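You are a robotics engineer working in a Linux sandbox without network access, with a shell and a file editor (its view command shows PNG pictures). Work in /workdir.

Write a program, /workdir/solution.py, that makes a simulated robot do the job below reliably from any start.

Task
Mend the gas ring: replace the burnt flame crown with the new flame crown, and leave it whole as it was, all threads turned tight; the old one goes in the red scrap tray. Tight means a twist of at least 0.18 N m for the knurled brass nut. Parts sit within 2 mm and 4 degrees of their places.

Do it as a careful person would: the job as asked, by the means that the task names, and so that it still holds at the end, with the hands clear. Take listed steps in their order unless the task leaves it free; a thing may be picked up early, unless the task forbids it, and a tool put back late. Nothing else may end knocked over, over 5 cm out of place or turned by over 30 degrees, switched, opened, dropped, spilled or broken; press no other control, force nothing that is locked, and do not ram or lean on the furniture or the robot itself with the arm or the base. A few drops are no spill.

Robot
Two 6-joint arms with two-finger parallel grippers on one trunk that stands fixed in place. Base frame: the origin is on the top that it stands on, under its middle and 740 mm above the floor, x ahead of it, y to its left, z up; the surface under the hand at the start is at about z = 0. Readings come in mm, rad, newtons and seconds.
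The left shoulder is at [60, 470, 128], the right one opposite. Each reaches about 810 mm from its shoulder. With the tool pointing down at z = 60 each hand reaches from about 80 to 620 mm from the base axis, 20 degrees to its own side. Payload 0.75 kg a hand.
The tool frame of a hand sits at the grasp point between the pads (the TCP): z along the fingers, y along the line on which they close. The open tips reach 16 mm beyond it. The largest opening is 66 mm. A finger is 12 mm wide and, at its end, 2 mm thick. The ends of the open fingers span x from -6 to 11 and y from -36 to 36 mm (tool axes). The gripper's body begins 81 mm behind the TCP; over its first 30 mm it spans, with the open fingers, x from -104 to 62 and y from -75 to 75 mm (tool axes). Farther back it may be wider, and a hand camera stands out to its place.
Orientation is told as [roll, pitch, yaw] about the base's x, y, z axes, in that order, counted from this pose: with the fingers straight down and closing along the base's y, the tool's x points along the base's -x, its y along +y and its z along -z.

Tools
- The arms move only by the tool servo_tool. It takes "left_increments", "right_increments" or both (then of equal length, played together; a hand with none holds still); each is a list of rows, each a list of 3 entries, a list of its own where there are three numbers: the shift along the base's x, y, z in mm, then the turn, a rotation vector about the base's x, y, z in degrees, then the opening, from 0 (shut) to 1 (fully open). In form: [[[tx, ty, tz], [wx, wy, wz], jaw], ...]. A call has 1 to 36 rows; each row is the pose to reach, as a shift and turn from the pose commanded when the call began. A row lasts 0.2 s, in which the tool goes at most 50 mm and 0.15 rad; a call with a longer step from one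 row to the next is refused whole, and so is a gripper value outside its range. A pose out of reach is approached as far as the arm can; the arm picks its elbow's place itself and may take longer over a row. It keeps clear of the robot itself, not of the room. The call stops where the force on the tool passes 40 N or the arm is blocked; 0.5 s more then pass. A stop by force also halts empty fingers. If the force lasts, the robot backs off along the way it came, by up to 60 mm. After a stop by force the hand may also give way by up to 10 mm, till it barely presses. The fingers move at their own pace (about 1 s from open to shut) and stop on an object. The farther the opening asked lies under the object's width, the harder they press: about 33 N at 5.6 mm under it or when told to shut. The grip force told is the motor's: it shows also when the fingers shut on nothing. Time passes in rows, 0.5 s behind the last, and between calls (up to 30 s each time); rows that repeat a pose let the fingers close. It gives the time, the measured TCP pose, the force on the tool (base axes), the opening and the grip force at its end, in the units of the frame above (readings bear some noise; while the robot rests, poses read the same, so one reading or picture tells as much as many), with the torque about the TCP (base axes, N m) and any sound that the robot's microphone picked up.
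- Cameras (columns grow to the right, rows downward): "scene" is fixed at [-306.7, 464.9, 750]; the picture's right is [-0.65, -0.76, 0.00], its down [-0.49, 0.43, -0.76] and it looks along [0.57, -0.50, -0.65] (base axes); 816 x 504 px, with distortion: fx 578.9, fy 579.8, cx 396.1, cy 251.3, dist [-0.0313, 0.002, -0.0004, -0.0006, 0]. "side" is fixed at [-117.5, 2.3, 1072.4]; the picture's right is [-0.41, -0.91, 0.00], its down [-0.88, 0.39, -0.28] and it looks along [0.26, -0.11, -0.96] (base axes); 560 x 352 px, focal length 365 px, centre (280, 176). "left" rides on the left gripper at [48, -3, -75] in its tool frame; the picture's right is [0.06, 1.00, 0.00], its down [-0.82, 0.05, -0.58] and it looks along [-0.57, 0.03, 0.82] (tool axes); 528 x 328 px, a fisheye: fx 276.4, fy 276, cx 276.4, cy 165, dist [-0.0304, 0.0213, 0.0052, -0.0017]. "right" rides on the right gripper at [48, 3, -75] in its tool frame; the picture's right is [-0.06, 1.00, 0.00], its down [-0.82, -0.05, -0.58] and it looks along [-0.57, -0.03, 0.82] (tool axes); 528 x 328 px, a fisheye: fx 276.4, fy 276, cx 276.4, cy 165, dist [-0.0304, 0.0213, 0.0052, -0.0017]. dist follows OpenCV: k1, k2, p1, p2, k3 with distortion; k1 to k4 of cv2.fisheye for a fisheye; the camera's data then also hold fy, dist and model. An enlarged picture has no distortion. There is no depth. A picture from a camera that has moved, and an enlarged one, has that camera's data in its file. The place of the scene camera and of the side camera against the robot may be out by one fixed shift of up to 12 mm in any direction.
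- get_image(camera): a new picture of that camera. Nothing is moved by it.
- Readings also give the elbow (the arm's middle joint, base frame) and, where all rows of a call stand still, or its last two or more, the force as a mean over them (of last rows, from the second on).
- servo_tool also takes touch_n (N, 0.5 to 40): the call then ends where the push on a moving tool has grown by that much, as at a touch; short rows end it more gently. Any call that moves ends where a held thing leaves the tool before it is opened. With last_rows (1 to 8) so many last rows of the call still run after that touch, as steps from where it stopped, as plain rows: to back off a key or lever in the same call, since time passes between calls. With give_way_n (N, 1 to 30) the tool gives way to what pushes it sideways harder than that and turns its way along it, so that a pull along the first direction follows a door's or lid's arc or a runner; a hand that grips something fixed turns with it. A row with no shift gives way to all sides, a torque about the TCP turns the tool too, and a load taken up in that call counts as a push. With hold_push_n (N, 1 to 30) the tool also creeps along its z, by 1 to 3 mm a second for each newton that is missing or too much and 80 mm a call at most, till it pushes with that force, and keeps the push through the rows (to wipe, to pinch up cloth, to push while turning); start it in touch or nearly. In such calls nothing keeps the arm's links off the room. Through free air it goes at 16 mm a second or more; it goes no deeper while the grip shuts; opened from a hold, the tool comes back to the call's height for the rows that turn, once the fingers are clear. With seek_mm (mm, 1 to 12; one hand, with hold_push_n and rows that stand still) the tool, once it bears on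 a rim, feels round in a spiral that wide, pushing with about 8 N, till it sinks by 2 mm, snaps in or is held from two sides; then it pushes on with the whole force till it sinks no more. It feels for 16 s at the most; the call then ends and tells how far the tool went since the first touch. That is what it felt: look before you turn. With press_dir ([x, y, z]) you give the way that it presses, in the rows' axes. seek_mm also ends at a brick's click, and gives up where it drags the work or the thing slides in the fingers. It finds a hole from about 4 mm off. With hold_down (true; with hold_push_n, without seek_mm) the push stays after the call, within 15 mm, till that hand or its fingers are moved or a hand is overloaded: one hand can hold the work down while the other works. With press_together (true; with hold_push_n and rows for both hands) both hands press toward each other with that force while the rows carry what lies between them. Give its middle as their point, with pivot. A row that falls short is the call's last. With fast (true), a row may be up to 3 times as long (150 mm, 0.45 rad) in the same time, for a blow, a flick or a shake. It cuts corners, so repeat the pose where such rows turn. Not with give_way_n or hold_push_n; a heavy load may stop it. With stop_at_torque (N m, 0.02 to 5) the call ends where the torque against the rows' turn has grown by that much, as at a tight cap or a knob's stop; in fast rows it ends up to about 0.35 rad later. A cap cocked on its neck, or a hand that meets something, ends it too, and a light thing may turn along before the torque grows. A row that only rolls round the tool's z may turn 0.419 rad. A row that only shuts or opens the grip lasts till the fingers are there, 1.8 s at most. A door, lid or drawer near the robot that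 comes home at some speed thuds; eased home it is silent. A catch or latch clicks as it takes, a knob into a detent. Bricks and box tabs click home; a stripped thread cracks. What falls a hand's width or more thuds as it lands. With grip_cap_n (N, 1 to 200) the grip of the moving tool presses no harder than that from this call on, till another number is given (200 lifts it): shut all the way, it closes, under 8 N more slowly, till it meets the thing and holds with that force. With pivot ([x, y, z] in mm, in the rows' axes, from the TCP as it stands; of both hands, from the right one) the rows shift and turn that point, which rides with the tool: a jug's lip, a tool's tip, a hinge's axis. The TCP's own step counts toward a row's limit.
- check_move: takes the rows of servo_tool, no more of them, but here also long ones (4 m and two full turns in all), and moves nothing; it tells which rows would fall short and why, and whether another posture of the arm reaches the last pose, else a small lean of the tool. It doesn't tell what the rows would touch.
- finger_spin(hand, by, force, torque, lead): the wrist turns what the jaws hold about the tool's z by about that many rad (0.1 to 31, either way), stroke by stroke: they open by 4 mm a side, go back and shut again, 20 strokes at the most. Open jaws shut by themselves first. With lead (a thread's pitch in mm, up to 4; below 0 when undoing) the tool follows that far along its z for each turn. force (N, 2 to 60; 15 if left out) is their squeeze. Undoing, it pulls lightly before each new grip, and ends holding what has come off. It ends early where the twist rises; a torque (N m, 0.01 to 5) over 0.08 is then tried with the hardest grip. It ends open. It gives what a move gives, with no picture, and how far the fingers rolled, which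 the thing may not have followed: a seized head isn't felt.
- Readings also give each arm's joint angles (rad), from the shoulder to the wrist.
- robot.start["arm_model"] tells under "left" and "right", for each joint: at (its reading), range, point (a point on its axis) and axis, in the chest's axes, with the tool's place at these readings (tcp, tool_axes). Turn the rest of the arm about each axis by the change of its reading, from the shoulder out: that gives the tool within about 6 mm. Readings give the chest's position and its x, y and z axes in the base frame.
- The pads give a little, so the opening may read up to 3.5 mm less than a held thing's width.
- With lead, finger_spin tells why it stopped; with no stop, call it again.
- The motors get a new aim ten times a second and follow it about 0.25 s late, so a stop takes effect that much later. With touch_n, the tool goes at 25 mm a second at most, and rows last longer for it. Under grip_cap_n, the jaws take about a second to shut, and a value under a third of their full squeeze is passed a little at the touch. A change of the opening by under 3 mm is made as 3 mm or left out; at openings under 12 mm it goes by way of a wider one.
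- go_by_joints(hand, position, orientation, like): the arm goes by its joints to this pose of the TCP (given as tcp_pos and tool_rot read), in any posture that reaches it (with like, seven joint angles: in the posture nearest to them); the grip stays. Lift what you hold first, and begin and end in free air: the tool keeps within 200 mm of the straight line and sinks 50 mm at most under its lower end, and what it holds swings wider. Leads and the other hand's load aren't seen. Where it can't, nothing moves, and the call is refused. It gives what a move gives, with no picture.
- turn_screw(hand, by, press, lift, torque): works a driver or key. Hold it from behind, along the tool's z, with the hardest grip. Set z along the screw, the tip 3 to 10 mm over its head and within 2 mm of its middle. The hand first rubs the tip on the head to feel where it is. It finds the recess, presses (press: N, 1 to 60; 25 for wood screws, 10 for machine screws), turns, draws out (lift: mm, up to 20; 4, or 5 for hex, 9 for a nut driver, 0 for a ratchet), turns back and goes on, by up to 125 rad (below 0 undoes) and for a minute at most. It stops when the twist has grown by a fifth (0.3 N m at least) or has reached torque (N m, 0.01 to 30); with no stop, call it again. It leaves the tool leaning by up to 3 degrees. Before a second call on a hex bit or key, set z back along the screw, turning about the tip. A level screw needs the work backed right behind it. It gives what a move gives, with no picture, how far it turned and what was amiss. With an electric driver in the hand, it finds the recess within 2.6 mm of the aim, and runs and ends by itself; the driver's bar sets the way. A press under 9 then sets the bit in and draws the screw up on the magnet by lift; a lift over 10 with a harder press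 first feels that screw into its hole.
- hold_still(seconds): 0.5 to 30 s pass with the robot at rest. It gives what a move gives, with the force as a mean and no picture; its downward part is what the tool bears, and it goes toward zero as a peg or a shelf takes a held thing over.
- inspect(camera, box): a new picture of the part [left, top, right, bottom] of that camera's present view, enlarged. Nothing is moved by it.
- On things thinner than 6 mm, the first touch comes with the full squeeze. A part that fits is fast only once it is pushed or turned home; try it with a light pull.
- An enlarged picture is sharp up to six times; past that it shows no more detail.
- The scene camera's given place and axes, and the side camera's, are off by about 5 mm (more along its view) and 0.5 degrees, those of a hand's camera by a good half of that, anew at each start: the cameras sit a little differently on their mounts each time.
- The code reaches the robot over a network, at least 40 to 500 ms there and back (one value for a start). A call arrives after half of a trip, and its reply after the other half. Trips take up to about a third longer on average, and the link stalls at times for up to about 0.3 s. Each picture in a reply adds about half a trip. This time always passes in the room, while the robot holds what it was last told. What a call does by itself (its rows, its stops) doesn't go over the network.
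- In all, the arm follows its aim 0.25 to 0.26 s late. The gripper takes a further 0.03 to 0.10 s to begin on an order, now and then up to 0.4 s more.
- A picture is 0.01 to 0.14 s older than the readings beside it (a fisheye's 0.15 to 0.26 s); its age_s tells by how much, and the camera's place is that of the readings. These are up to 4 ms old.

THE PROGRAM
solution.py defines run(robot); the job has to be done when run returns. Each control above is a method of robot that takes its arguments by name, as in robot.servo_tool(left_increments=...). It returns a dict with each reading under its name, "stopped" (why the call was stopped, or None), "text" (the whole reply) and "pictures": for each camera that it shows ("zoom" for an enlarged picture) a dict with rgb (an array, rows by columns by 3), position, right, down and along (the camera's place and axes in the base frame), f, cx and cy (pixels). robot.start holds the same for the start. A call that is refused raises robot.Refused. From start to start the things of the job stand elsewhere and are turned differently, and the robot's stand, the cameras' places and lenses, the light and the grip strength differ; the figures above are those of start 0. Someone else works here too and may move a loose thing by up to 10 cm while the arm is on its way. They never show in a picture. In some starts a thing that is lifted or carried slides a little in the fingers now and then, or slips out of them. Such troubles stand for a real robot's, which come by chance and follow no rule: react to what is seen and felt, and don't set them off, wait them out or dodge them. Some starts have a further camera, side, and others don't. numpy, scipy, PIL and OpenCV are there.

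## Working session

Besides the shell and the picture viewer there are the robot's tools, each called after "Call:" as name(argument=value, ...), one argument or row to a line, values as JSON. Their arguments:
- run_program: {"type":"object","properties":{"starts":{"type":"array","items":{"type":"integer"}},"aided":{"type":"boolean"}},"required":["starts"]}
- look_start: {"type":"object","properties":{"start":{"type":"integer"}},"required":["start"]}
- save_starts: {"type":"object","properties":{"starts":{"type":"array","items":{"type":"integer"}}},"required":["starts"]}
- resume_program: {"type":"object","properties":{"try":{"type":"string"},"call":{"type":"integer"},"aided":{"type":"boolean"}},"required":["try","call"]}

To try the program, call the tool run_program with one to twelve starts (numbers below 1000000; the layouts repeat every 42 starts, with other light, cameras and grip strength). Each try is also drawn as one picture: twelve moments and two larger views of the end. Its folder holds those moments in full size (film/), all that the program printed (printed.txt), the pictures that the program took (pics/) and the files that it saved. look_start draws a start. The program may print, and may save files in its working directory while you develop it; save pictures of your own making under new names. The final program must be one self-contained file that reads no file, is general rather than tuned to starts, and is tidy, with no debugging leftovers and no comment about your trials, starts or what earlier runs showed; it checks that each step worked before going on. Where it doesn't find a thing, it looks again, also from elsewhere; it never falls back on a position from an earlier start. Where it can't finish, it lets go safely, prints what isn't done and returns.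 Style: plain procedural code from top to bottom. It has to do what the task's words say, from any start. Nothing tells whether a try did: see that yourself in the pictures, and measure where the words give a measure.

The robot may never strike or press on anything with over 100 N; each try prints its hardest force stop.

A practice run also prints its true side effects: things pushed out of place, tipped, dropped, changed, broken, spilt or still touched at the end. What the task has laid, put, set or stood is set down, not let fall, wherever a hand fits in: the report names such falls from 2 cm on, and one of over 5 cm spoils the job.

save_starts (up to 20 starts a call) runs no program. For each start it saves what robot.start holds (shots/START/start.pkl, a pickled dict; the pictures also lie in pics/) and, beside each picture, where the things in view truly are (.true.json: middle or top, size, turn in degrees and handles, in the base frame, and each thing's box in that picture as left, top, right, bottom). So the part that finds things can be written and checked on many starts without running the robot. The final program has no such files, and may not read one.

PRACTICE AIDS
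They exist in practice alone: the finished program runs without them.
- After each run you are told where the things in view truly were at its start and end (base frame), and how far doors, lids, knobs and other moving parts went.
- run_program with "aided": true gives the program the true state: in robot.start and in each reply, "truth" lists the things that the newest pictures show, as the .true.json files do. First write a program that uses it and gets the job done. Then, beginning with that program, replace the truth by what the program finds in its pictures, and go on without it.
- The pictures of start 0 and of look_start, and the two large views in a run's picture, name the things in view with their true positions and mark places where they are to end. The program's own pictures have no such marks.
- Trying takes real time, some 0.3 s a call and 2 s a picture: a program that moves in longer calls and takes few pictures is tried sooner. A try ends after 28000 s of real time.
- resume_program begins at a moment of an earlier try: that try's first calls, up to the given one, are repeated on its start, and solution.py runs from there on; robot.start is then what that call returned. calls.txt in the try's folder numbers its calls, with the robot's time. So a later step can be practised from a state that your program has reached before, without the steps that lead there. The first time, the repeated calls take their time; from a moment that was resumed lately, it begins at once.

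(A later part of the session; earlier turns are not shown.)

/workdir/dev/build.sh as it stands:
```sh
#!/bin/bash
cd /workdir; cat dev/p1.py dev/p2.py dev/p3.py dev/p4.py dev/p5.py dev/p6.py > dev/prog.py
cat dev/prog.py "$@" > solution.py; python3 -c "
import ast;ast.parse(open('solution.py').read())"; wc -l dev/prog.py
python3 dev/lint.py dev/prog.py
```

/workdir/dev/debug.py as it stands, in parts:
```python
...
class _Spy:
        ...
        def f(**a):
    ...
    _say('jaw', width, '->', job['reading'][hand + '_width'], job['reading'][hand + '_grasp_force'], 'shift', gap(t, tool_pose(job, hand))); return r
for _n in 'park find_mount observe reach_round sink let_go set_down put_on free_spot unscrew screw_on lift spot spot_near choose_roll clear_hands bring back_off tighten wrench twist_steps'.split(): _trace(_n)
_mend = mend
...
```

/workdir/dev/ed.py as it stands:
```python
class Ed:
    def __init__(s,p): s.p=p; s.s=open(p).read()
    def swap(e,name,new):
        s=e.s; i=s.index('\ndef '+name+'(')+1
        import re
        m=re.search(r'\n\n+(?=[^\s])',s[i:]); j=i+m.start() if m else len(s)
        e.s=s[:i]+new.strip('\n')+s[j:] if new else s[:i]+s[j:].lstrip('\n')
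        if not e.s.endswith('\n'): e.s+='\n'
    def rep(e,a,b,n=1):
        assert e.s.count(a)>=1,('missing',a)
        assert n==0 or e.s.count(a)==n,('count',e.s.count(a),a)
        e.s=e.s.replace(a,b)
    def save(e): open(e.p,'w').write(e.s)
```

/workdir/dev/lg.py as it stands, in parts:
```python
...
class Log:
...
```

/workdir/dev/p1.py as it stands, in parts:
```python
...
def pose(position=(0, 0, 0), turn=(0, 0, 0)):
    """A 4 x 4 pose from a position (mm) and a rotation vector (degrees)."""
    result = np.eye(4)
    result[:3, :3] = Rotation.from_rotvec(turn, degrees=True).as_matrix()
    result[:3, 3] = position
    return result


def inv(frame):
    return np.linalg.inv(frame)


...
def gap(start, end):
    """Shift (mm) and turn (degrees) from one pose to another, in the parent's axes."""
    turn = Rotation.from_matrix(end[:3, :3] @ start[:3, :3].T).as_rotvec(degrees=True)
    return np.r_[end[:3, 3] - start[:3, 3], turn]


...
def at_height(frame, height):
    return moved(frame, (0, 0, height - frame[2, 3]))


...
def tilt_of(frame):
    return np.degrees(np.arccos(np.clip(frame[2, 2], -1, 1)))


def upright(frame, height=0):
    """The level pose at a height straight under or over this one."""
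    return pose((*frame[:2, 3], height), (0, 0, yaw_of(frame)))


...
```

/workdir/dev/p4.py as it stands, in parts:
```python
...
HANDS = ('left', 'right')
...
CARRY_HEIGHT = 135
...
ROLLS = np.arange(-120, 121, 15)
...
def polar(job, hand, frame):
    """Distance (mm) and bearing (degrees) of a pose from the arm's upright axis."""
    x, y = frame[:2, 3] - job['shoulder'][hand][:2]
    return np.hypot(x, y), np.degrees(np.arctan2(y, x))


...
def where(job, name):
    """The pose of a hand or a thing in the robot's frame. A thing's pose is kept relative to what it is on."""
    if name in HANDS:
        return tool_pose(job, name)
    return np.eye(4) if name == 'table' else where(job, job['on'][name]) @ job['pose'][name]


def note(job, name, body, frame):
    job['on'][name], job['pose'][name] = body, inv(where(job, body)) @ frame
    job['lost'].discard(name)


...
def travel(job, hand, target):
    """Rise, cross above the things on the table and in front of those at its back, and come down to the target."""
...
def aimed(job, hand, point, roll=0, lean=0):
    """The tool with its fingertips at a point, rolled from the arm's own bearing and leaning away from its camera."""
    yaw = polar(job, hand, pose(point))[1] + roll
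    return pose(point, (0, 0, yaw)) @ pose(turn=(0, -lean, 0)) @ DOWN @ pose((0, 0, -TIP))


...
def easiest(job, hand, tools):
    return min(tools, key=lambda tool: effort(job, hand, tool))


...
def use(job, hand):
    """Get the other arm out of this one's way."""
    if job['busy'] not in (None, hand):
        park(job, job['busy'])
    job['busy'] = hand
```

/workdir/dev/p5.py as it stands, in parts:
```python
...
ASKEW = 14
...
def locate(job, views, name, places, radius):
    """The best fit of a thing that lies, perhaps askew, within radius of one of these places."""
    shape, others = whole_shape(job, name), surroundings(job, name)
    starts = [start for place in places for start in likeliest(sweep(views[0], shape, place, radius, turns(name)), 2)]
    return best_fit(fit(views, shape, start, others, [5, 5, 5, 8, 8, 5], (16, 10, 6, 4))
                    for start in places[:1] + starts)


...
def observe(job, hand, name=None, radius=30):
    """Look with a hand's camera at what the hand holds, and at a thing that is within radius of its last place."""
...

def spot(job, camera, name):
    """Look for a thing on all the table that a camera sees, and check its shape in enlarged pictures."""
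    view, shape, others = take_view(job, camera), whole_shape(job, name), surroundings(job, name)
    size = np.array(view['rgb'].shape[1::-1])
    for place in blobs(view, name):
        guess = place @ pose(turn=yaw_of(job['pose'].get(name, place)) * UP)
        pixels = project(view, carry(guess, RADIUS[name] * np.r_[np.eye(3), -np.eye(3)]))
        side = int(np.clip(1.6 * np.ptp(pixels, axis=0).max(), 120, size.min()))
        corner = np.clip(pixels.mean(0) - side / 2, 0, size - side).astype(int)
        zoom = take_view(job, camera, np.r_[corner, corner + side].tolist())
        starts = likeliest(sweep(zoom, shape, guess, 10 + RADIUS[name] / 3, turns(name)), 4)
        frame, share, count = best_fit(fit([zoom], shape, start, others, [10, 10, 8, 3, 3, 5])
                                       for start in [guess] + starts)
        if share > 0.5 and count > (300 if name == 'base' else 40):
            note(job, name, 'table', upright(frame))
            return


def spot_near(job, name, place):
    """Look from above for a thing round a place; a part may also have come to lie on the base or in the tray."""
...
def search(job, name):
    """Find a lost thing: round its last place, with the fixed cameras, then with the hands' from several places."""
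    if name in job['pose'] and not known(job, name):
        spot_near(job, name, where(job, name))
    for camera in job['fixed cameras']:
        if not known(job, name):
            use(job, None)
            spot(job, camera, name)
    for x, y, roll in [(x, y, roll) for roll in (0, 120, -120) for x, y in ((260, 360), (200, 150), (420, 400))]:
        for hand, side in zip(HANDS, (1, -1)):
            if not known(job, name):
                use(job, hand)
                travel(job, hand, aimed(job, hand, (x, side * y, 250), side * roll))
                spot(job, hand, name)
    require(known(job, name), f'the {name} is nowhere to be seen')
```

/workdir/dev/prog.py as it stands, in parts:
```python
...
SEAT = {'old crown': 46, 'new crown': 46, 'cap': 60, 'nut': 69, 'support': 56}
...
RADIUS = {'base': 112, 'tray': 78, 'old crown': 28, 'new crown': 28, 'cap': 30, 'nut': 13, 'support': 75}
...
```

```bash
cd /workdir; export OPENBLAS_NUM_THREADS=1; python3 - <<'E'
import sys; sys.path.insert(0,'dev')
from ed import Ed
e=Ed('dev/p5.py')
e.swap('near','')
e.swap('spot_near','''def spot_near(job, name):
    """Look from above for a thing round its last place, where it may also lie on top of another."""
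    place = where(job, name)
    hand = min(HANDS, key=lambda side: polar(job, side, place)[0])
    use(job, hand)
    tools = [at_height(aimed(job, hand, place[:3, 3], roll) @ pose((60, 0, 0)), CARRY_HEIGHT + 30) for roll in ROLLS]
    travel(job, hand, easiest(job, hand, tools))
    places = [upright(place, height) for height in range(0, 80 if name in SEAT else 1, 11)]
    frame, share, _ = locate(job, observe(job, hand), name, places, 110)
    if share > 0.45:
        note_found(job, name, frame)
        observe(job, hand, name)
''')
e.rep('''def spot(job, camera, name):''','''def note_found(job, name, frame):
    """Note a thing that has turned up, with what it lies on."""
    note(job, name, 'table', upright(frame) if tilt_of(frame) < ASKEW else frame)
    for body, floor in (('base', 20), ('tray', -20)) if name in SEAT else ():
        if np.hypot(*gap(where(job, body), frame)[:2]) < RADIUS[body] - 18 and frame[2, 3] > floor:
            note(job, name, body, frame)


def spot(job, camera, name):''')
e.rep('''            note(job, name, 'table', upright(frame))
            return
''','''            return note_found(job, name, frame)
''')
e.rep("spot_near(job, name, where(job, name))","spot_near(job, name)")
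e.save()
E
dev/build.sh dev/debug.py
```

```text
1109 dev/prog.py
unused: ['run'] long lines: []
```

Call:
run_program(
  starts=[1,14,20,26],
  aided=true,
)

```text
start 1: the program ran to its end; ended at 1111 s after 849 calls; force stops 0; side effects: none; picture: runs/023_start1/film.png
truly, at the start (base frame, mm): cast iron gas ring middle [280.0, -131.0, 41.0], turned -98.0 degrees; new flame crown middle [109.0, 45.0, 7.0], turned 32.0 degrees; enamel burner cap middle [286.0, -91.0, 65.0], turned -98.0 degrees; pan support middle [286.0, -91.0, 75.0], turned -98.0 degrees; knurled brass nut middle [286.0, -91.0, 76.0], turned -98.0 degrees; burnt flame crown middle [286.0, -91.0, 53.0], turned -98.0 degrees; scrap top [260.0, -417.0, 4.0], turned -100.0 degrees; short mould end middle [310.0, 582.0, 35.0], turned 0.0 degrees; red scrap tray middle [260.0, -417.0, 13.0], turned -100.0 degrees; short mould end middle [310.0, 638.0, 35.0], turned 0.0 degrees; draining block middle [310.0, 610.0, 10.0], turned -90.0 degrees; leaflet middle [532.0, -10.0, 133.0], turned -93.0 degrees
truly, at the end (base frame, mm): cast iron gas ring middle [274.0, -142.0, 41.0], turned -96.0 degrees; new flame crown middle [279.0, -101.0, 53.0], turned 9.0 degrees; enamel burner cap middle [278.0, -102.0, 64.0], turned -94.0 degrees; pan support middle [278.0, -102.0, 75.0], turned -96.0 degrees; knurled brass nut middle [278.0, -102.0, 75.0], turned 159.0 degrees; burnt flame crown middle [257.0, -413.0, 11.0], turned -144.0 degrees; scrap top [260.0, -417.0, 4.0], turned -100.0 degrees; red scrap tray middle [260.0, -417.0, 13.0], turned -100.0 degrees; short mould end middle [310.0, 582.0, 35.0], turned 0.0 degrees; draining block middle [310.0, 610.0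, 10.0], turned -90.0 degrees; short mould end middle [310.0, 638.0, 35.0], turned 0.0 degrees
The gas ring is mended.
calls 849 cpu 45

start 14: the program ran to its end; ended at 1238 s after 820 calls; force stops 0; side effects: none; picture: runs/023_start14/film.png
truly, at the start (base frame, mm): cast iron gas ring middle [277.0, -18.0, 41.0], turned -68.0 degrees; new flame crown middle [196.0, 410.0, 7.0], turned 12.0 degrees; enamel burner cap middle [262.0, 19.0, 65.0], turned -68.0 degrees; pan support middle [262.0, 19.0, 75.0], turned -68.0 degrees; knurled brass nut middle [262.0, 19.0, 76.0], turned -68.0 degrees; burnt flame crown middle [262.0, 19.0, 53.0], turned -68.0 degrees; scrap top [241.0, -357.0, 4.0], turned -107.0 degrees; leaflet middle [561.0, -92.0, 133.0], turned -79.0 degrees; red scrap tray middle [241.0, -357.0, 13.0], turned -107.0 degrees; short mould end middle [360.0, 532.0, 35.0], turned 0.0 degrees
truly, at the end (base frame, mm): cast iron gas ring middle [277.0, -18.0, 41.0], turned -68.0 degrees; new flame crown middle [262.0, 20.0, 53.0], turned -23.0 degrees; enamel burner cap middle [263.0, 19.0, 64.0], turned -81.0 degrees; pan support middle [263.0, 19.0, 75.0], turned -68.0 degrees; knurled brass nut middle [262.0, 20.0, 75.0], turned 24.0 degrees; burnt flame crown middle [240.0, -358.0, 11.0], turned -108.0 degrees; scrap top [241.0, -357.0, 4.0], turned -107.0 degrees; red scrap tray middle [241.0, -357.0, 13.0], turned -107.0 degrees; short mould end middle [360.0, 532.0, 35.0], turned 0.0 degrees; short mould end middle [360.0, 588.0, 35.0], turned 0.0 degrees; draining block middle [360.0, 560.0, 10.0], turned -90.0 degrees; leaflet middle [561.0, -92.0, 133.0], turned -79.0 degrees
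The gas ring is mended.
calls 820 cpu 55

start 20: the program ran to its end; ended at 1078 s after 819 calls; force stops 0; side effects: none; picture: runs/023_start20/film.png
truly, at the start (base frame, mm): cast iron gas ring middle [245.0, 15.0, 41.0], turned -70.0 degrees; new flame crown middle [212.0, 215.0, 7.0], turned 171.0 degrees; enamel burner cap middle [231.0, 53.0, 65.0], turned -70.0 degrees; pan support middle [231.0, 53.0, 75.0], turned -70.0 degrees; knurled brass nut middle [231.0, 53.0, 76.0], turned -70.0 degrees; burnt flame crown middle [231.0, 53.0, 53.0], turned -70.0 degrees; scrap top [323.0, -348.0, 4.0], turned -107.0 degrees; red scrap tray middle [323.0, -348.0, 13.0], turned -107.0 degrees; leaflet middle [575.0, -7.0, 133.0], turned -91.0 degrees
truly, at the end (base frame, mm): cast iron gas ring middle [242.0, 21.0, 41.0], turned -70.0 degrees; new flame crown middle [229.0, 58.0, 53.0], turned 170.0 degrees; enamel burner cap middle [229.0, 58.0, 64.0], turned -63.0 degrees; pan support middle [229.0, 59.0, 75.0], turned -69.0 degrees; knurled brass nut middle [228.0, 58.0, 75.0], turned -27.0 degrees; burnt flame crown middle [323.0, -347.0, 11.0], turned -106.0 degrees; scrap top [323.0, -348.0, 4.0], turned -107.0 degrees; red scrap tray middle [323.0, -348.0, 13.0], turned -107.0 degrees; short mould end middle [360.0, 582.0, 35.0], turned 0.0 degrees; draining block middle [360.0, 610.0, 10.0], turned -90.0 degrees; short mould end middle [360.0, 638.0, 35.0], turned 0.0 degrees
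The gas ring is mended.
calls 819 cpu 64

start 26: the program ran to its end; ended at 777 s after 658 calls; force stops 0; side effects: none; picture: runs/023_start26/film.png
truly, at the start (base frame, mm): cast iron gas ring middle [298.0, 61.0, 41.0], turned -59.0 degrees; new flame crown middle [434.0, 347.0, 7.0], turned 59.0 degrees; enamel burner cap middle [277.0, 95.0, 65.0], turned -59.0 degrees; pan support middle [277.0, 95.0, 75.0], turned -59.0 degrees; knurled brass nut middle [277.0, 95.0, 76.0], turned -59.0 degrees; burnt flame crown middle [277.0, 95.0, 53.0], turned -59.0 degrees; scrap top [265.0, -412.0, 4.0], turned -97.0 degrees; leaflet middle [580.0, 62.0, 133.0], turned -84.0 degrees; red scrap tray middle [265.0, -412.0, 13.0], turned -97.0 degrees
truly, at the end (base frame, mm): cast iron gas ring middle [296.0, 62.0, 41.0], turned -59.0 degrees; new flame crown middle [275.0, 96.0, 53.0], turned 32.0 degrees; enamel burner cap middle [275.0, 96.0, 65.0], turned -58.0 degrees; pan support middle [112.0, 240.0, 19.0], turned -58.0 degrees; knurled brass nut middle [330.0, 260.0, 13.0], turned 56.0 degrees; burnt flame crown middle [262.0, -417.0, 11.0], turned -129.0 degrees; scrap top [265.0, -412.0, 4.0], turned -97.0 degrees; red scrap tray middle [265.0, -412.0, 13.0], turned -97.0 degrees; short mould end middle [360.0, 582.0, 35.0], turned 0.0 degrees; draining block middle [360.0, 610.0, 10.0], turned -90.0 degrees; short mould end middle [360.0, 638.0, 35.0], turned 0.0 degrees
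Bringing the nut to the table: the nut slipped out of the fingers.
Bringing the nut to the table: stopped in row 6 (left hand): the held thing left the tool; the commanded pose is now the measured one.
Bringing the nut to the table: the nut slipped out of the fingers.
Bringing the new crown to the base: the new crown is not where it was.
Bringing the nut to the base: the nut is not where it was.
Bringing the nut to the base: the nut is not where it was.
Bringing the nut to the base: the nut is not where it was.
Bringing the nut to the base: the nut is not where it was.
Bringing the nut to the base: the nut is not where it was.
Bringing the nut to the base: the nut is not where it was.
Not done: bringing the nut to the base.
Not done: bringing the support to the base.
calls 658 cpu 46
```

```bash
cd /workdir; export OPENBLAS_NUM_THREADS=1; n=$(grep -n -m1 TROUBLE runs/023_start26/trace.txt | cut -d: -f1); sed -n "$((n-22)),\$p" runs/023_start26/trace.txt | grep -v -E "fit \+base|trim|settle|fit nut q 0\.[0-3]|TRUE (ring|cap|old)|choose_roll  " | cut -c1-165 | sed -n '1,125p'
```

```text
 162    jaw 38 -> 38.3 0.0 shift [-0.1  -1.2  -0.3  -0.27  0.01  0.3 ]
 163    observe  left nut
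 165       fit nut q 0.51 n 148 at [280.05  98.72  74.84] yaw -63.1 moved [ 0.04  0.07  1.    0.58  0.39 -0.17]
 165       fit +nut q 0.54 n 149 at [279.89  98.72  74.72] yaw -63.7 moved [-0.11  0.07  0.88  0.43  0.84 -0.78]
 165       fit +nut q 0.51 n 148 at [280.    98.73  74.81] yaw -63.5 moved [ 0.7   0.08  0.97  0.6   0.53 -0.61]
 165       fit +nut q 0.52 n 148 at [279.93  98.75  74.74] yaw -63.4 moved [ 2.03 -1.3   3.9   0.59  0.68 -0.54]
 165       fit +nut q 0.53 n 149 at [279.96  98.7   74.79] yaw -63.8 moved [-0.74  0.75 -2.04  0.41  0.7  -0.87]
 165       fit nut q 0.51 n 148 at [279.98  98.65  74.67] yaw -63.9 moved [ 0.08  0.02 -0.05  0.    0.   -0.24]
 165       part nut [ 0.02  0.07 74.67] tilt 0.0 yaw -3.4 True ([276.0, 98.0], [75.0, 88.0], -104.0, 0)
 167    jaw 0 -> 24.2 33.5 shift [-0.1   0.2  -0.1   0.25 -0.02 -0.13]
 168       TRUE nut ([276.0, 97.0], [76.0, 90.0], -164.0, 1)
 168   lift  left nut
 169       TRUE nut ([275.0, 98.0], [76.0, 90.0], -164.0, 1)
 170       TRUE nut ([275.0, 98.0], [80.0, 94.0], -164.0, 2)
 171       TRUE nut ([273.0, 98.0], [83.0, 97.0], -164.0, 2)
 172       TRUE nut ([274.0, 97.0], [87.0, 101.0], -164.0, 2)
 173       TRUE nut ([276.0, 98.0], [93.0, 106.0], -164.0, 1)
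 174       TRUE nut ([276.0, 98.0], [75.0, 88.0], -162.0, 0)
 174    STOPPED servo_tool stopped in row 3 (left hand): the held thing left the tool; the commanded pose is now the measured one
 174   TROUBLE the nut slipped out of the fingers
 174  back_off 
 175   jaw 10.0 -> 9.9 0.1 shift [-0.2   0.3   0.2  -0.    0.11  0.  ]
 177   jaw 66 -> 66.0 0.0 shift [ 0.4  -0.4   0.6  -0.12 -0.    0.01]
 178   jaw 76.0 -> 66.0 0.0 shift [0. 0. 0. 0. 0. 0.]
 180   jaw 66 -> 66.0 0.1 shift [0. 0. 0. 0. 0. 0.]
 180  bring  nut table
 180   spot_near  nut
 182    observe  left
 184      fit +nut q 0.00 n 0 at [280.75  98.86   0.  ] yaw -63.5 moved [0. 0. 0. 0. 0. 0.]
 184      fit +nut q 0.00 n 0 at [304.75  47.86   0.  ] yaw -63.5 moved [0. 0. 0. 0. 0. 0.]
 184      fit +nut q 0.00 n 0 at [315.75  55.86   0.  ] yaw -63.5 moved [0. 0. 0. 0. 0. 0.]
 184      fit +nut q 0.00 n 0 at [300.75  54.86  11.  ] yaw -63.5 moved [0. 0. 0. 0. 0. 0.]
 184      fit +nut q 0.00 n 0 at [311.75  58.86  11.  ] yaw -63.5 moved [0. 0. 0. 0. 0. 0.]
 184      fit +nut q 0.00 n 0 at [298.75  61.86  22.  ] yaw -63.5 moved [0. 0. 0. 0. 0. 0.]
 184      fit +nut q 0.00 n 0 at [294.75  70.86  22.  ] yaw -63.5 moved [0. 0. 0. 0. 0. 0.]
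 184      fit +nut q 0.00 n 0 at [300.75  72.86  33.  ] yaw -63.5 moved [0. 0. 0. 0. 0. 0.]
 184      fit +nut q 0.00 n 0 at [295.75  68.86  33.  ] yaw -63.5 moved [0. 0. 0. 0. 0. 0.]
 184      fit +nut q 0.00 n 0 at [292.75  76.86  44.  ] yaw -63.5 moved [0. 0. 0. 0. 0. 0.]
 184      fit +nut q 0.12 n 12 at [345.76  -8.82  44.64] yaw -63.4 moved [2.01 0.32 0.64 2.56 2.13 0.1 ]
 184      fit +nut q 0.00 n 0 at [288.75  85.86  55.  ] yaw -63.5 moved [0. 0. 0. 0. 0. 0.]
 184      fit +nut q 0.08 n 12 at [338.72   2.12  54.52] yaw -63.5 moved [ 0.97  0.26 -0.48  2.77  1.76 -0.02]
 184      fit +nut q 0.82 n 74 at [281.92  98.01  75.13] yaw -63.6 moved [-2.83  5.15  9.13 -0.87 -0.31 -0.07]
 184      fit +nut q 0.89 n 71 at [281.58  98.54  76.01] yaw -63.7 moved [ 0.83 -0.32 -0.99 -0.82 -0.09 -0.16]
 184    observe  left nut
 186       fit nut q 0.88 n 72 at [281.08  97.8   75.84] yaw -63.2 moved [-2.05  0.33 -0.17 -0.23  0.25 -0.05]
 186       fit nut q 0.82 n 71 at [281.44  97.56  75.01] yaw -63.1 moved [-0.02  0.   -0.83 -0.   -0.    0.09]
 186       part nut [-0.01 -0.01 75.01] tilt 0.0 yaw -3.1 True ([276.0, 98.0], [75.0, 88.0], -162.0, 0)
 186   unscrew  left
 187    observe  left nut 110
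 189       fit nut q 0.81 n 112 at [281.49  97.34  75.36] yaw -62.7 moved [ 0.09 -0.28  0.35 -1.67 -0.52  0.34]
 189       fit nut q 0.73 n 113 at [281.41  97.66  75.31] yaw -62.4 moved [-0.01  0.04 -0.05 -0.   -0.    0.38]
 189       part nut [-0.04  0.01 75.31] tilt 0.0 yaw -2.4 True ([276.0, 98.0], [75.0, 88.0], -162.0, 0)
 190    observe  left nut 30
 192       fit nut q 0.80 n 113 at [281.23  97.25  75.86] yaw -62.5 moved [ 0.04 -0.2   0.55 -1.56 -0.6  -0.09]
 192       fit nut q 0.69 n 113 at [281.18  97.44  75.53] yaw -62.3 moved [-0.02  0.04 -0.33 -0.   -0.    0.25]
 192       part nut [-0.05  0.   75.53] tilt 0.0 yaw -2.2 True ([276.0, 98.0], [75.0, 88.0], -162.0, 0)
 198    jaw 38 -> 38.1 0.1 shift [ 0.3   0.1   0.1   0.04 -0.16 -0.01]
 201    observe  left nut
 203       fit nut q 0.61 n 129 at [280.15  98.87  75.19] yaw -62.2 moved [-0.21  0.2  -0.34  0.61  0.6   0.22]
 203       fit nut q 0.60 n 132 at [280.4   98.67  75.5 ] yaw -62.1 moved [ 0.02  0.04  0.31 -0.    0.    0.19]
 203       part nut [-0.02  0.03 75.5 ] tilt 0.0 yaw -1.8 True ([276.0, 98.0], [75.0, 88.0], -162.0, 0)
 207       TRUE nut ([276.0, 98.0], [75.0, 88.0], -163.0, 0)
 207    jaw 0 -> 24.2 32.8 shift [-0.3   0.3  -0.1   0.1  -0.06  0.  ]
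 208       TRUE nut ([275.0, 96.0], [75.0, 88.0], 153.0, 0)
 208    STOPPED servo_tool stopped in row 6 (left hand): the held thing left the tool; the commanded pose is now the measured one
 208   TROUBLE stopped in row 6 (left hand): the held thing left the tool; the commanded pose is now the measured one
 208  back_off 
 209      TRUE nut ([275.0, 96.0], [75.0, 88.0], 159.0, 0)
 209   jaw 10.0 -> 9.9 0.0 shift [ 3.6   1.3   0.2  -0.02 -0.36  0.16]
 211   jaw 66 -> 65.6 0.0 shift [-0.6  -1.5   2.3  -0.41  0.17 -0.44]
 212   jaw 76.0 -> 66.0 0.0 shift [0. 0. 0. 0. 0. 0.]
 214   jaw 66 -> 66.0 0.0 shift [0. 0. 0. 0. 0. 0.]
 214  bring  nut table
 214   unscrew  left
 215    observe  left nut 110
 217       fit nut q 0.79 n 106 at [280.61  96.59  75.96] yaw -61.3 moved [-0.03 -0.23  0.47 -1.05 -0.81  0.03]
 217       fit nut q 0.71 n 110 at [280.56  96.77  75.76] yaw -61.7 moved [-0.06 -0.01 -0.2  -0.   -0.   -0.33]
 217       part nut [-0.02 -0.06 75.76] tilt 0.0 yaw -2.1 True ([275.0, 96.0], [75.0, 88.0], 159.0, 0)
 218    observe  left nut 30
 220       fit nut q 0.77 n 116 at [280.47  96.53  75.52] yaw -61.9 moved [ 0.15 -0.42 -0.24 -1.26 -0.82 -0.22]
 220       fit nut q 0.71 n 114 at [280.31  96.91  75.78] yaw -62.2 moved [-0.07 -0.05  0.26  0.   -0.   -0.33]
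 220       part nut [ 0.01 -0.09 75.78] tilt 0.0 yaw -2.7 True ([275.0, 96.0], [75.0, 88.0], 159.0, 0)
 225    jaw 38 -> 37.6 0.0 shift [-0.4  -0.2   0.2  -0.15  0.08 -0.15]
 228    observe  left nut
 230       fit nut q 0.62 n 130 at [279.18  97.55  75.19] yaw -62.8 moved [-0.28 -0.   -0.6   0.32  0.66 -0.34]
 230       fit nut q 0.60 n 129 at [279.47  97.48  75.48] yaw -63.5 moved [-0.07 -0.12  0.29  0.   -0.   -0.68]
 230       part nut [ 0.07 -0.12 75.48] tilt 0.0 yaw -3.7 True ([275.0, 96.0], [75.0, 88.0], 159.0, 0)
 234    jaw 0 -> 24.6 32.7 shift [-0.1   0.2  -0.1   0.05 -0.03 -0.06]
 235       TRUE nut ([275.0, 96.0], [75.0, 88.0], 99.0, 0)
 235   lift  left nut
 236       TRUE nut ([275.0, 97.0], [76.0, 89.0], 99.0, 0)
 237       TRUE nut ([275.0, 97.0], [78.0, 91.0], 99.0, 0)
 238       TRUE nut ([274.0, 98.0], [80.0, 93.0], 99.0, 0)
 239       TRUE nut ([274.0, 99.0], [83.0, 97.0], 99.0, 1)
 240       TRUE nut ([275.0, 98.0], [87.0, 101.0], 99.0, 1)
 241       TRUE nut ([275.0, 96.0], [93.0, 107.0], 99.0, 1)
 242       TRUE nut ([275.0, 96.0], [96.0, 109.0], 99.0, 1)
 243       TRUE nut ([275.0, 96.0], [118.0, 131.0], 99.0, 1)
 243   set_down  left nut table
 243    free_spot  left nut []
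 243    = free_spot [320. 270.   0.]
 244       TRUE nut ([316.0, 261.0], [122.0, 138.0], -28.0, 7)
 245       TRUE nut ([316.0, 269.0], [115.0, 129.0], -28.0, 2)
 245    observe  left
 247       fit nut q 0.61 n 98 at [321.42 271.4  115.95] yaw 165.3 moved [-0.01 -1.12 -0.33 -0.91 -0.07  0.19]
 248       TRUE nut ([330.0, 260.0], [-2.0, 28.0], 56.0, 90)
 248    STOPPED servo_tool stopped in row 4 (left hand): the held thing left the tool; the commanded pose is now the measured one
 248    SOUND heard: thud
 248   TROUBLE the nut slipped out of the fingers
 248  back_off 
 249   jaw 10.0 -> 9.9 0.1 shift [ 0.   0.  -0.2  0.   0.   0. ]
 251   jaw 66 -> 66.0 0.0 shift [ 0.1  -0.8   1.3  -0.25  0.07 -0.05]
 252   jaw 76.0 -> 66.0 0.1 shift [0. 0. 0. 0. 0. 0.]
 254   jaw 66 -> 66.0 0.0 shift [0. 0. 0. 0. 0. 0.]
 254  bring  nut table
 254   spot_near  nut
 256    observe  left
 258      fit +nut q 0.00 n 54 at [321.84 268.07   1.93] yaw 165.4 moved [ 2.03 -3.36  1.93  1.4  -0.65  0.02]
 258      fit +nut q 0.43 n 53 at [339.74 261.99  -0.64] yaw 165.5 moved [-0.07  0.56 -0.64  1.31  9.14  0.16]
 258      fit +nut q 0.50 n 54 at [333.19 266.07  12.06] yaw 165.8 moved [-2.62  1.64  1.06  5.29  7.47  0.2 ]
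 258      fit +nut q 0.53 n 59 at [329.36 268.48  21.17] yaw 165.9 moved [ 0.55  0.05 -0.83 -2.73 -3.77  0.41]
 258      fit +nut q 0.40 n 59 at [324.78 272.47  30.18] yaw 167.1 moved [ 1.97  0.04 -2.82  2.32 -0.12  1.66]
 258      fit +nut q 0.33 n 59 at [330.17 267.86  30.41] yaw 166.3 moved [ 1.36 -1.57 -2.59 -1.96 -1.85  0.83]
 258      fit +nut q 0.31 n 62 at [318.38 276.3   41.51] yaw 165.6 moved [ 0.57 -0.13 -2.49  5.3   6.66 -0.07]
 258      fit +nut q 0.39 n 62 at [325.37 271.3   42.16] yaw 165.6 moved [ 0.56 -0.12 -1.84  3.72  0.6   0.16]
```

```bash
cd /workdir; export OPENBLAS_NUM_THREADS=1; python3 dev/steps.py runs/023_start26 left 172 175 | cut -c1-190; python3 dev/steps.py runs/023_start26 left 204 209 | cut -c1-190; python3 dev/steps.py runs/023_start26 left 242 249 | cut -c1-190;  python3 dev/steps.py runs/022_start19 right 777 779 | cut -c1-190; grep -h -A3 -B3 "left the tool" runs/019_start16/trace.txt | cut -c1-150; python3 dev/lg.py 1.0 2 023_start26:203,230,247,258
```

```text
172 1.3 3 cmd [  1.5  -0.3   5.0  -0.1  -0.4  -0.0] mov [  0.5  -0.9   4.8  -0.1  -0.1   0.1] F [  1.0   0.2  -2.4] 24.2
173 1.2 3 cmd [  1.1   0.3   5.0   0.1  -0.3  -0.0] mov [  2.2   0.4   5.1   0.2  -0.7  -0.3] F [  0.1   0.7  -2.9] 24.2
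174 1.3 3 cmd [ -0.4   0.0   5.0   0.0   0.1   0.0] mov [  0.0   0.0   5.9  -0.1  -0.1  -0.0] F [  0.3  -0.1  -0.8] 0.0
175 1.4 3 cmd [  0.0   0.0   0.0   0.0   0.0   0.0] mov [ -0.2   0.3   0.2  -0.0   0.1   0.0] F [ -0.6   0.2  -0.3] 9.9
204 1.9 3 cmd [ -1.4   1.7 -18.4   0.1   0.5  -0.0] mov [ -2.3   1.5 -12.0  -0.5   0.0  -0.1] F [  1.3  -1.9   0.0] 38.1
205 1.2 3 cmd [  0.9   0.2  -6.4   0.6   0.5   0.1] mov [ -0.9  -0.6  -4.9   0.1   0.5   0.1] F [  0.3   0.4   1.5] 38.1
206 1.2 3 cmd [  1.8   0.8  -0.0   0.2  -0.5   0.0] mov [  1.7   0.3  -1.1   0.2  -0.4  -0.0] F [  0.6  -1.6   1.9] 38.1
207 1.7 3 cmd [  0.0   0.0   0.0   0.0   0.0   0.0] mov [ -0.3   0.3  -0.1   0.1  -0.1   0.0] F [ -0.3   1.2   1.4] 24.2
208 2.1 16 cmd [  0.0   0.0   0.8 -16.4 -10.9 299.4] mov [ 12.1  13.5   0.4  -4.8  -7.4 117.3] F [ -1.2   1.1  -0.2] 0.0
209 1.4 3 cmd [  0.0   0.0   0.0   0.0   0.0   0.0] mov [  3.6   1.3   0.2  -0.0  -0.3   0.1] F [  1.8   0.1   0.4] 9.9
242 1.2 3 cmd [ -0.1   0.3   5.0   0.1   0.0   0.0] mov [  0.3  -0.2   3.1  -0.1  -0.1   0.1] F [  0.0  -0.7  -2.4] 24.6
243 1.2 3 cmd [ -0.4   0.6  18.8  -1.0  -0.5  -0.4] mov [  0.2  -0.2  21.5  -1.3  -0.7  -0.4] F [  1.7  -1.8  -1.0] 24.6
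244 5.9 26 cmd [ 39.4 171.7  -2.7   0.4  -0.2 -131.4] mov [ 39.9 167.8   5.3  -2.2   3.0 -131.2] F [  2.5  -2.9  -0.4] 24.4
245 1.4 4 cmd [ -0.5   3.9  -8.0   5.3  -3.7  -0.2] mov [  1.0   6.5  -7.2   5.0  -3.5  -0.4] F [  2.7  -2.7   0.3] 24.4
248 1.7 7 cmd [ -1.4  -1.8 -101.9   1.3  -0.1  -0.1] mov [ -1.8  -0.2 -59.4   0.6  -0.6   0.1] F [  0.8   0.4   1.7] 0.0
249 1.4 3 cmd [  0.0   0.0   0.0   0.0   0.0   0.0] mov [  0.0   0.0  -0.2   0.0   0.0   0.0] F [  0.7  -0.5   0.4] 9.9
777 1.4 3 cmd [  0.1   0.7   5.0   0.2  -0.0  -0.0] mov [  0.2   1.0   4.8   0.0  -0.0  -0.0] F [  0.0   0.1  -6.9] 5.6
778 1.4 3 cmd [  0.0   0.0   5.0   0.0   0.0   0.0] mov [  0.0   0.3   4.3  -0.1   0.1   0.1] F [  0.0   0.4  -6.2] 5.6
779 1.5 3 cmd [  0.0  -0.2   5.0  -0.1  -0.0  -0.0] mov [ -0.2   1.0   8.7   0.7  -0.1   0.0] F [  0.6  -0.5  -2.4] 0.0
 641       TRUE new crown ([319.0, -10.0], [46.0, 60.0], -152.0, 0)
 641       TRUE cap ([318.0, -10.0], [60.0, 69.0], -135.0, 0)
 641       TRUE nut ([318.0, -10.0], [69.0, 82.0], -63.0, 0)
 641    STOPPED servo_tool stopped in row 9 (left hand): the held thing left the tool; the commanded pose is now the measured one
 641   TROUBLE stopped in row 9 (left hand): the held thing left the tool; the commanded pose is now the measured one
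 641  back_off 
 642      TRUE ring ([290.0, -38.0], [0.0, 81.0], -137.0, 0)
 642      TRUE new crown ([320.0, -11.0], [46.0, 60.0], -152.0, 0)
```

View /tmp/m.png

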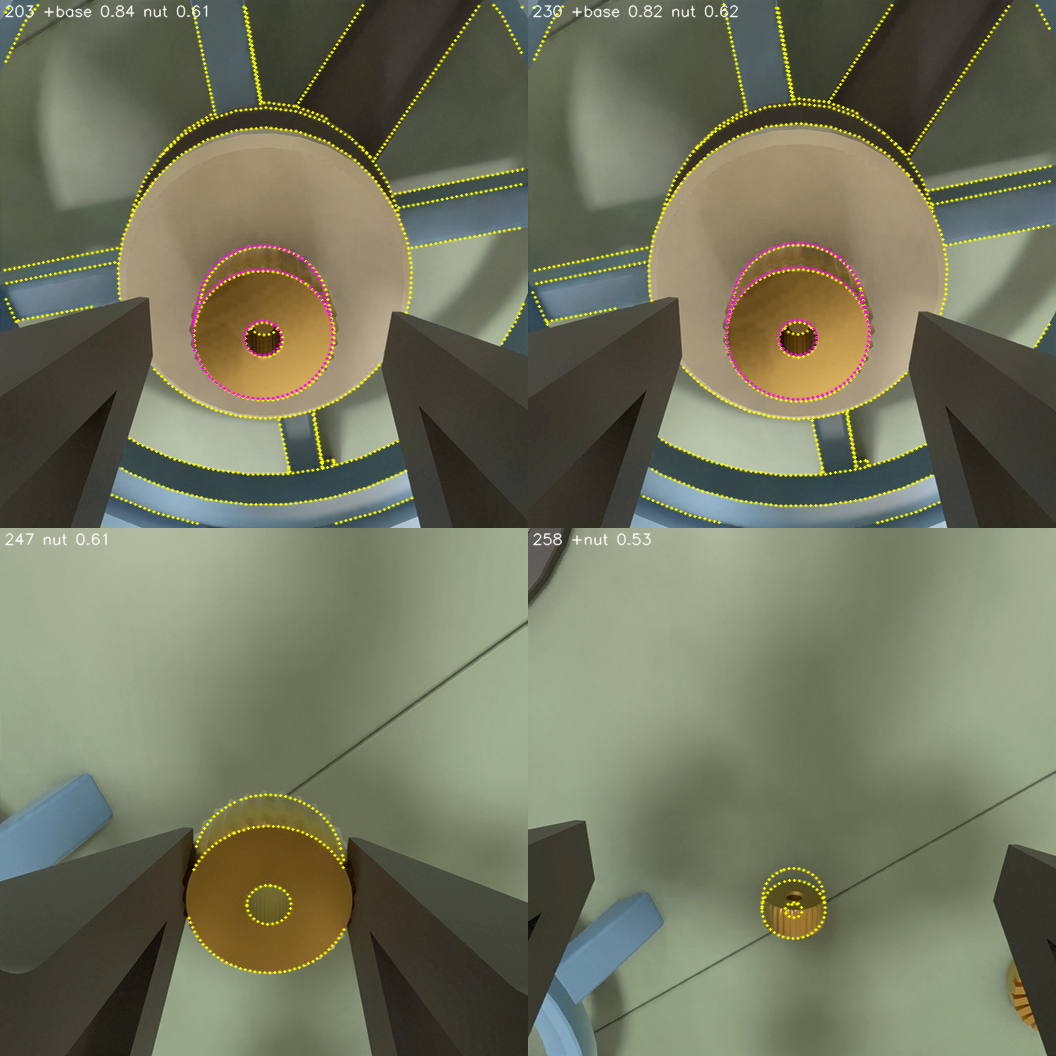

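```bash
cd /workdir; export OPENBLAS_NUM_THREADS=1; cat dev/mkresume.py; python3 - <<'E'
import sys; sys.path.insert(0,'dev')
from lg import *
for r in ('023_start26','023_start1','023_start14','023_start20','022_start19','022_start2','022_start8'):
    g=Log('runs/'+r); seen=None
    for e in g.L:
        if e[0]=='enter' and e[2] in('sink',) or (e[0]=='enter' and e[2]=='back_off'):
            j=e[4]
            for n,b in j['on'].items():
                if b in HANDS:
                    w=[c[4][b+'_width'] for c in g.L if c[0]=='call' and c[1]<=e[1] and b+'_width' in c[4]][-1]
                    print(r[-2:],n[:3],np.round(j['pose'][n][:3,3],1),w,end=' | ')
    print()
g=Log('runs/023_start26'); f=[f for f in g.F if f[1]==247][0]; print(inv(g.V[247][7]['left'][0])@f[5][0])
E
```

```text
import sys,pickle,base64
L=pickle.load(open(sys.argv[1]+'/log.pkl','rb')); n=int(sys.argv[2])
S=[e for e in L if e[0]=='enter' and e[1]>=n][0]
print('# state at',S[1],S[2],file=sys.stderr)
print("def restore(job):\n    import base64; job.update(pickle.loads(base64.b64decode(%r)))\nSEED_TRUTH=False\n"%base64.b64encode(pickle.dumps(S[4])))
print("_AM=%r"%L[0][2].get('arm_model'))
print("_run2=run\ndef run(robot):\n    robot.start.setdefault('arm_model',_AM)\n    if 'left_tcp_pos' not in robot.start: robot.start.update({k:v for k,v in robot.hold_still(seconds=0.5).items()})\n    _run2(robot)\n")
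26 sup [32.7 -0.2 36.2] 5.5 | 26 cap [ 2.9 -0.  19.2] 59.4 | 26 old [ 4.6  0.  20.6] 55.0 | 26 new [ 1.7 -0.  17.1] 55.2 | 26 cap [ 2.3 -0.  18. ] 59.2 | 
t1 sup [31.8 -0.1 35. ] 5.5 | t1 nut [ 0.9 -0.2 17.9] 24.4 | t1 cap [ 2.   0.  18.4] 57.4 | t1 old [ 0.8  0.  19.1] 53.6 | t1 new [ 2.2 -0.  17.1] 55.1 | t1 cap [ 2.4 -0.1 18. ] 58.5 | t1 nut [ 1.1 -0.  18.6] 24.4 | t1 sup [32.3  0.1 36. ] 5.5 | 
14 sup [32.7  0.2 34.9] 5.6 | 14 nut [-1.1 -0.  20.4] 24.2 | 14 cap [ 1.6  0.1 18.3] 58.9 | 14 old [ 4.2  0.  19.4] 53.6 | 14 new [ 1.2 -0.  18.3] 54.1 | 14 cap [ 1.2  0.2 18.9] 57.9 | 14 nut [ 0.5 -0.1 17.9] 24.3 | 14 sup [32.5 -0.1 35.1] 5.6 | 
20 sup [33.4 -0.1 35.1] 5.5 | 20 nut [ 0.6  0.  17.5] 24.5 | 20 cap [ 1.9  0.  19.8] 59.2 | 20 old [ 3.9 -0.1 20.4] 53.5 | 20 new [ 1.7  0.  18. ] 55.0 | 20 cap [ 1.5 -0.  18.6] 59.5 | 20 nut [ 0.9  0.1 19. ] 24.5 | 20 sup [33.7 -0.1 37.8] 5.5 | 
19 sup [33.7 -0.  34.8] 5.6 | 19 nut [ 0.8 -0.  18.6] 24.3 | 19 cap [ 1.9 -0.1 18.5] 59.1 | 19 old [ 2.4 -0.1 17.7] 55.1 | 19 new [ 2.6  4.  19.1] 53.4 | 19 new [ 3.5  1.  27.8] 53.4 | 19 cap [ 3.3 -0.1 18.3] 59.4 | 19 nut [-0.4 -0.  19.6] 24.2 | 19 sup [30.3  0.  37.6] 5.6 | 
t2 sup [32.3 -0.5 34.7] 5.8 | t2 nut [ 1.2 -0.  19.6] 24.3 | t2 cap [ 0.5 -0.3 17.4] 57.9 | t2 old [ 0.5 -0.2 16.8] 53.8 | 
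t8 sup [32.8  0.  35.6] 5.6 | t8 nut [ 0.1  0.  19.5] 24.1 | t8 cap [ 1.3 -0.1 17.9] 59.5 | t8 old [ 3.3 -0.1 19.7] 54.9 | 
[[ 0.89 -0.45  0.01 -0.  ]
 [-0.45 -0.89  0.01 -0.09]
 [ 0.01 -0.01 -1.   19.82]
 [ 0.    0.    0.    1.  ]]
```

```bash
cd /workdir; cat > solution.py <<'E'
def run(robot):
    def tell(r):
        t = [t for t in r.get('truth') or [] if 'nut' in t['name']]
        print(r['time_s'], r['left_tcp_pos'], r['left_width'], [(x['centre'], x['tilt']) for x in t], r['stopped'])
    tell(robot.start)
    for k in range(8):
        r = robot.servo_tool(left_increments=[[[0, 0, -6], [0, 0, 0], 0], [[0, 0, -12], [0, 0, 0], 0]])
        tell(r)
        if r['stopped']: break
E
```

```text
(no output)
```

Call:
resume_program(
  try="023_start26",
  call=247,
  aided=true,
)

```text
start 26: the program ran to its end; ended at 342 s after 1 calls; force stops 0; side effects: none; picture: runs/024_start26/film.png
truly, at the start (base frame, mm): cast iron gas ring middle [298.0, 61.0, 41.0], turned -59.0 degrees; new flame crown middle [434.0, 347.0, 7.0], turned 59.0 degrees; enamel burner cap middle [277.0, 95.0, 65.0], turned -59.0 degrees; pan support middle [277.0, 95.0, 75.0], turned -59.0 degrees; knurled brass nut middle [277.0, 95.0, 76.0], turned -59.0 degrees; burnt flame crown middle [277.0, 95.0, 53.0], turned -59.0 degrees; scrap top [265.0, -412.0, 4.0], turned -97.0 degrees; leaflet middle [580.0, 62.0, 133.0], turned -84.0 degrees; red scrap tray middle [265.0, -412.0, 13.0], turned -97.0 degrees
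truly, at the end (base frame, mm): 
340.6 [321.5, 271.7, 133.9] 24.4 [([316.0, 269.0, 122.0], 2)] None
341.9 [321.3, 272.1, 126.1] 0.0 [] stopped in row 2 (left hand): the held thing left the tool; the commanded pose is now the measured one
```

```bash
cd /workdir; cat > solution.py <<'E'
def run(robot):
    def tell(r):
        t = [t for t in r.get('truth') or [] if 'nut' in t['name']]
        print(r.get('time_s'), r.get('left_tcp_pos'), r.get('left_width'), [(x['centre'], x['yaw'], x['tilt']) for x in t], r.get('stopped'))
    tell(robot.start)
    for k in range(3):
        tell(robot.hold_still(seconds=2))
    for k in range(4):
        r = robot.servo_tool(left_increments=[[[0, 0, -4], [0, 0, 0], 0]])
        tell(r)
        if r['stopped']: break
E
```

```text
(no output)
```

Call:
resume_program(
  try="023_start26",
  call=247,
  aided=true,
)

```text
start 26: the program ran to its end; ended at 352 s after 7 calls; force stops 0; side effects: gr nut is still touched; picture: runs/025_start26/film.png
truly, at the start (base frame, mm): cast iron gas ring middle [298.0, 61.0, 41.0], turned -59.0 degrees; new flame crown middle [434.0, 347.0, 7.0], turned 59.0 degrees; enamel burner cap middle [277.0, 95.0, 65.0], turned -59.0 degrees; pan support middle [277.0, 95.0, 75.0], turned -59.0 degrees; knurled brass nut middle [277.0, 95.0, 76.0], turned -59.0 degrees; burnt flame crown middle [277.0, 95.0, 53.0], turned -59.0 degrees; scrap top [265.0, -412.0, 4.0], turned -97.0 degrees; leaflet middle [580.0, 62.0, 133.0], turned -84.0 degrees; red scrap tray middle [265.0, -412.0, 13.0], turned -97.0 degrees
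truly, at the end (base frame, mm): cast iron gas ring middle [296.0, 62.0, 41.0], turned -59.0 degrees; new flame crown middle [434.0, 347.0, 7.0], turned 59.0 degrees; enamel burner cap middle [275.0, 97.0, 65.0], turned -57.0 degrees; pan support middle [112.0, 240.0, 19.0], turned -58.0 degrees; knurled brass nut middle [317.0, 269.0, 111.0], turned -28.0 degrees; burnt flame crown middle [275.0, 97.0, 53.0], turned -57.0 degrees; scrap top [265.0, -412.0, 4.0], turned -97.0 degrees; red scrap tray middle [265.0, -412.0, 13.0], turned -97.0 degrees; short mould end middle [360.0, 582.0, 35.0], turned 0.0 degrees; leaflet middle [580.0, 62.0, 133.0], turned -84.0 degrees; draining block middle [360.0, 610.0, 10.0], turned -90.0 degrees; short mould end middle [360.0, 638.0, 35.0], turned 0.0 degrees
340.6 [321.3, 271.7, 133.8] 24.4 [([316.0, 269.0, 122.0], -28.0, 2)] None
343.3 [321.0, 271.9, 133.7] 24.4 [([316.0, 270.0, 121.0], -28.0, 2)] None
345.9 [320.8, 272.0, 133.6] 24.4 [([316.0, 270.0, 121.0], -28.0, 1)] None
348.5 [320.8, 272.2, 133.5] 24.4 [([316.0, 270.0, 121.0], -28.0, 1)] None
349.3 [321.0, 271.8, 131.3] 24.4 [([316.0, 269.0, 119.0], -28.0, 1)] None
350.2 [320.8, 271.9, 128.4] 24.4 [([316.0, 270.0, 116.0], -28.0, 1)] None
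351.0 [320.6, 272.1, 126.1] 24.4 [([316.0, 270.0, 114.0], -28.0, 1)] None
351.8 [321.3, 271.5, 122.9] 24.4 [([317.0, 269.0, 111.0], -28.0, 1)] None
```

```bash
cd /workdir; export OPENBLAS_NUM_THREADS=1; dev/build.sh dev/debug.py >/dev/null; cat > dev/creep.py <<'E'
import sys,re
for r in sys.argv[1:]:
    last=None; step=''; out=[]
    for l in open(r+'/trace.txt'):
        m=re.match(r'\s*(\d+)\s+(bring|wrench|tighten|screw_on|lift|sink|let_go)\s+(.*)',l)
        if m and m.group(2)=='bring': out.append('|'+m.group(3)[:3])
        m=re.match(r'\s*(\d+)\s+TRUE ring \(\[(\S+), (\S+)\], \[.*\], (\S+),',l)
        if m:
            p=[float(x) for x in m.groups()[1:]]
            if last and p!=last: out.append('%s:%d,%d,%d'%(m.group(1),*[a-b for a,b in zip(p,last)]))
            last=p
        if '= wrench' in l: out.append('W'+l.split()[-1])
    print(r[-2:],' '.join(out))
E
python3 dev/creep.py runs/023_*; grep -h "= choose_roll" runs/023_start{1,14,20,26}/trace.txt | awk '{printf "%s ", $NF}'; echo; awk '$1>=340 && $1<=400' runs/023_start26/trace.txt | grep -E "TRUE new|TROUB|observe|spot|reach_round" | cut -c1-120 | head -20
```

```text
t1 |sup |nut W0.23 121:0,-2,1 129:-1,0,0 136:0,-2,0 152:-2,-2,0 159:-1,-4,1 |cap 254:-1,0,0 |old |new |cap |nut 615:0,-1,0 664:-1,0,0 W0.29 W0.38 W0.36 |sup
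14 |sup |nut W0.25 |cap |old |new |cap |nut 604:0,1,0 W0.35 693:0,-1,0 W0.37 W0.40 |sup
20 |sup |nut 96:0,1,0 W0.31 129:-1,1,0 137:-1,1,0 149:0,2,0 |cap |old |new |cap |nut 542:-1,0,0 601:0,1,0 W0.40 W0.35 W0.35 |sup
26 |sup |nut W0.32 153:-1,1,0 161:-1,1,0 |nut 208:0,-1,0 |nut |nut |cap |old |new |new |cap |nut |nut |nut |nut |nut |nut
180 180 0 0 0 0 -15 0 15 0 -30 -60 180 180 0 0 0 0 0 0 0 0 15 15 0 0 0 0 0 0 0 0 0 0 0 -15 0 0 -15 0 0 0 0 0 0 0 0 0 0 0 -15 -15 0 0 0 -15 -15 -15 -15 -15 
 350    observe  right old crown
 367    observe  right tray 110
 371    observe  right tray
 385     observe  right old crown
 389   reach_round  left new crown 0
 392    observe  left new crown 110
 395    observe  left new crown 30
 398       TRUE new crown ([519.0, 328.0], [0.0, 14.0], 59.0, 0)
```

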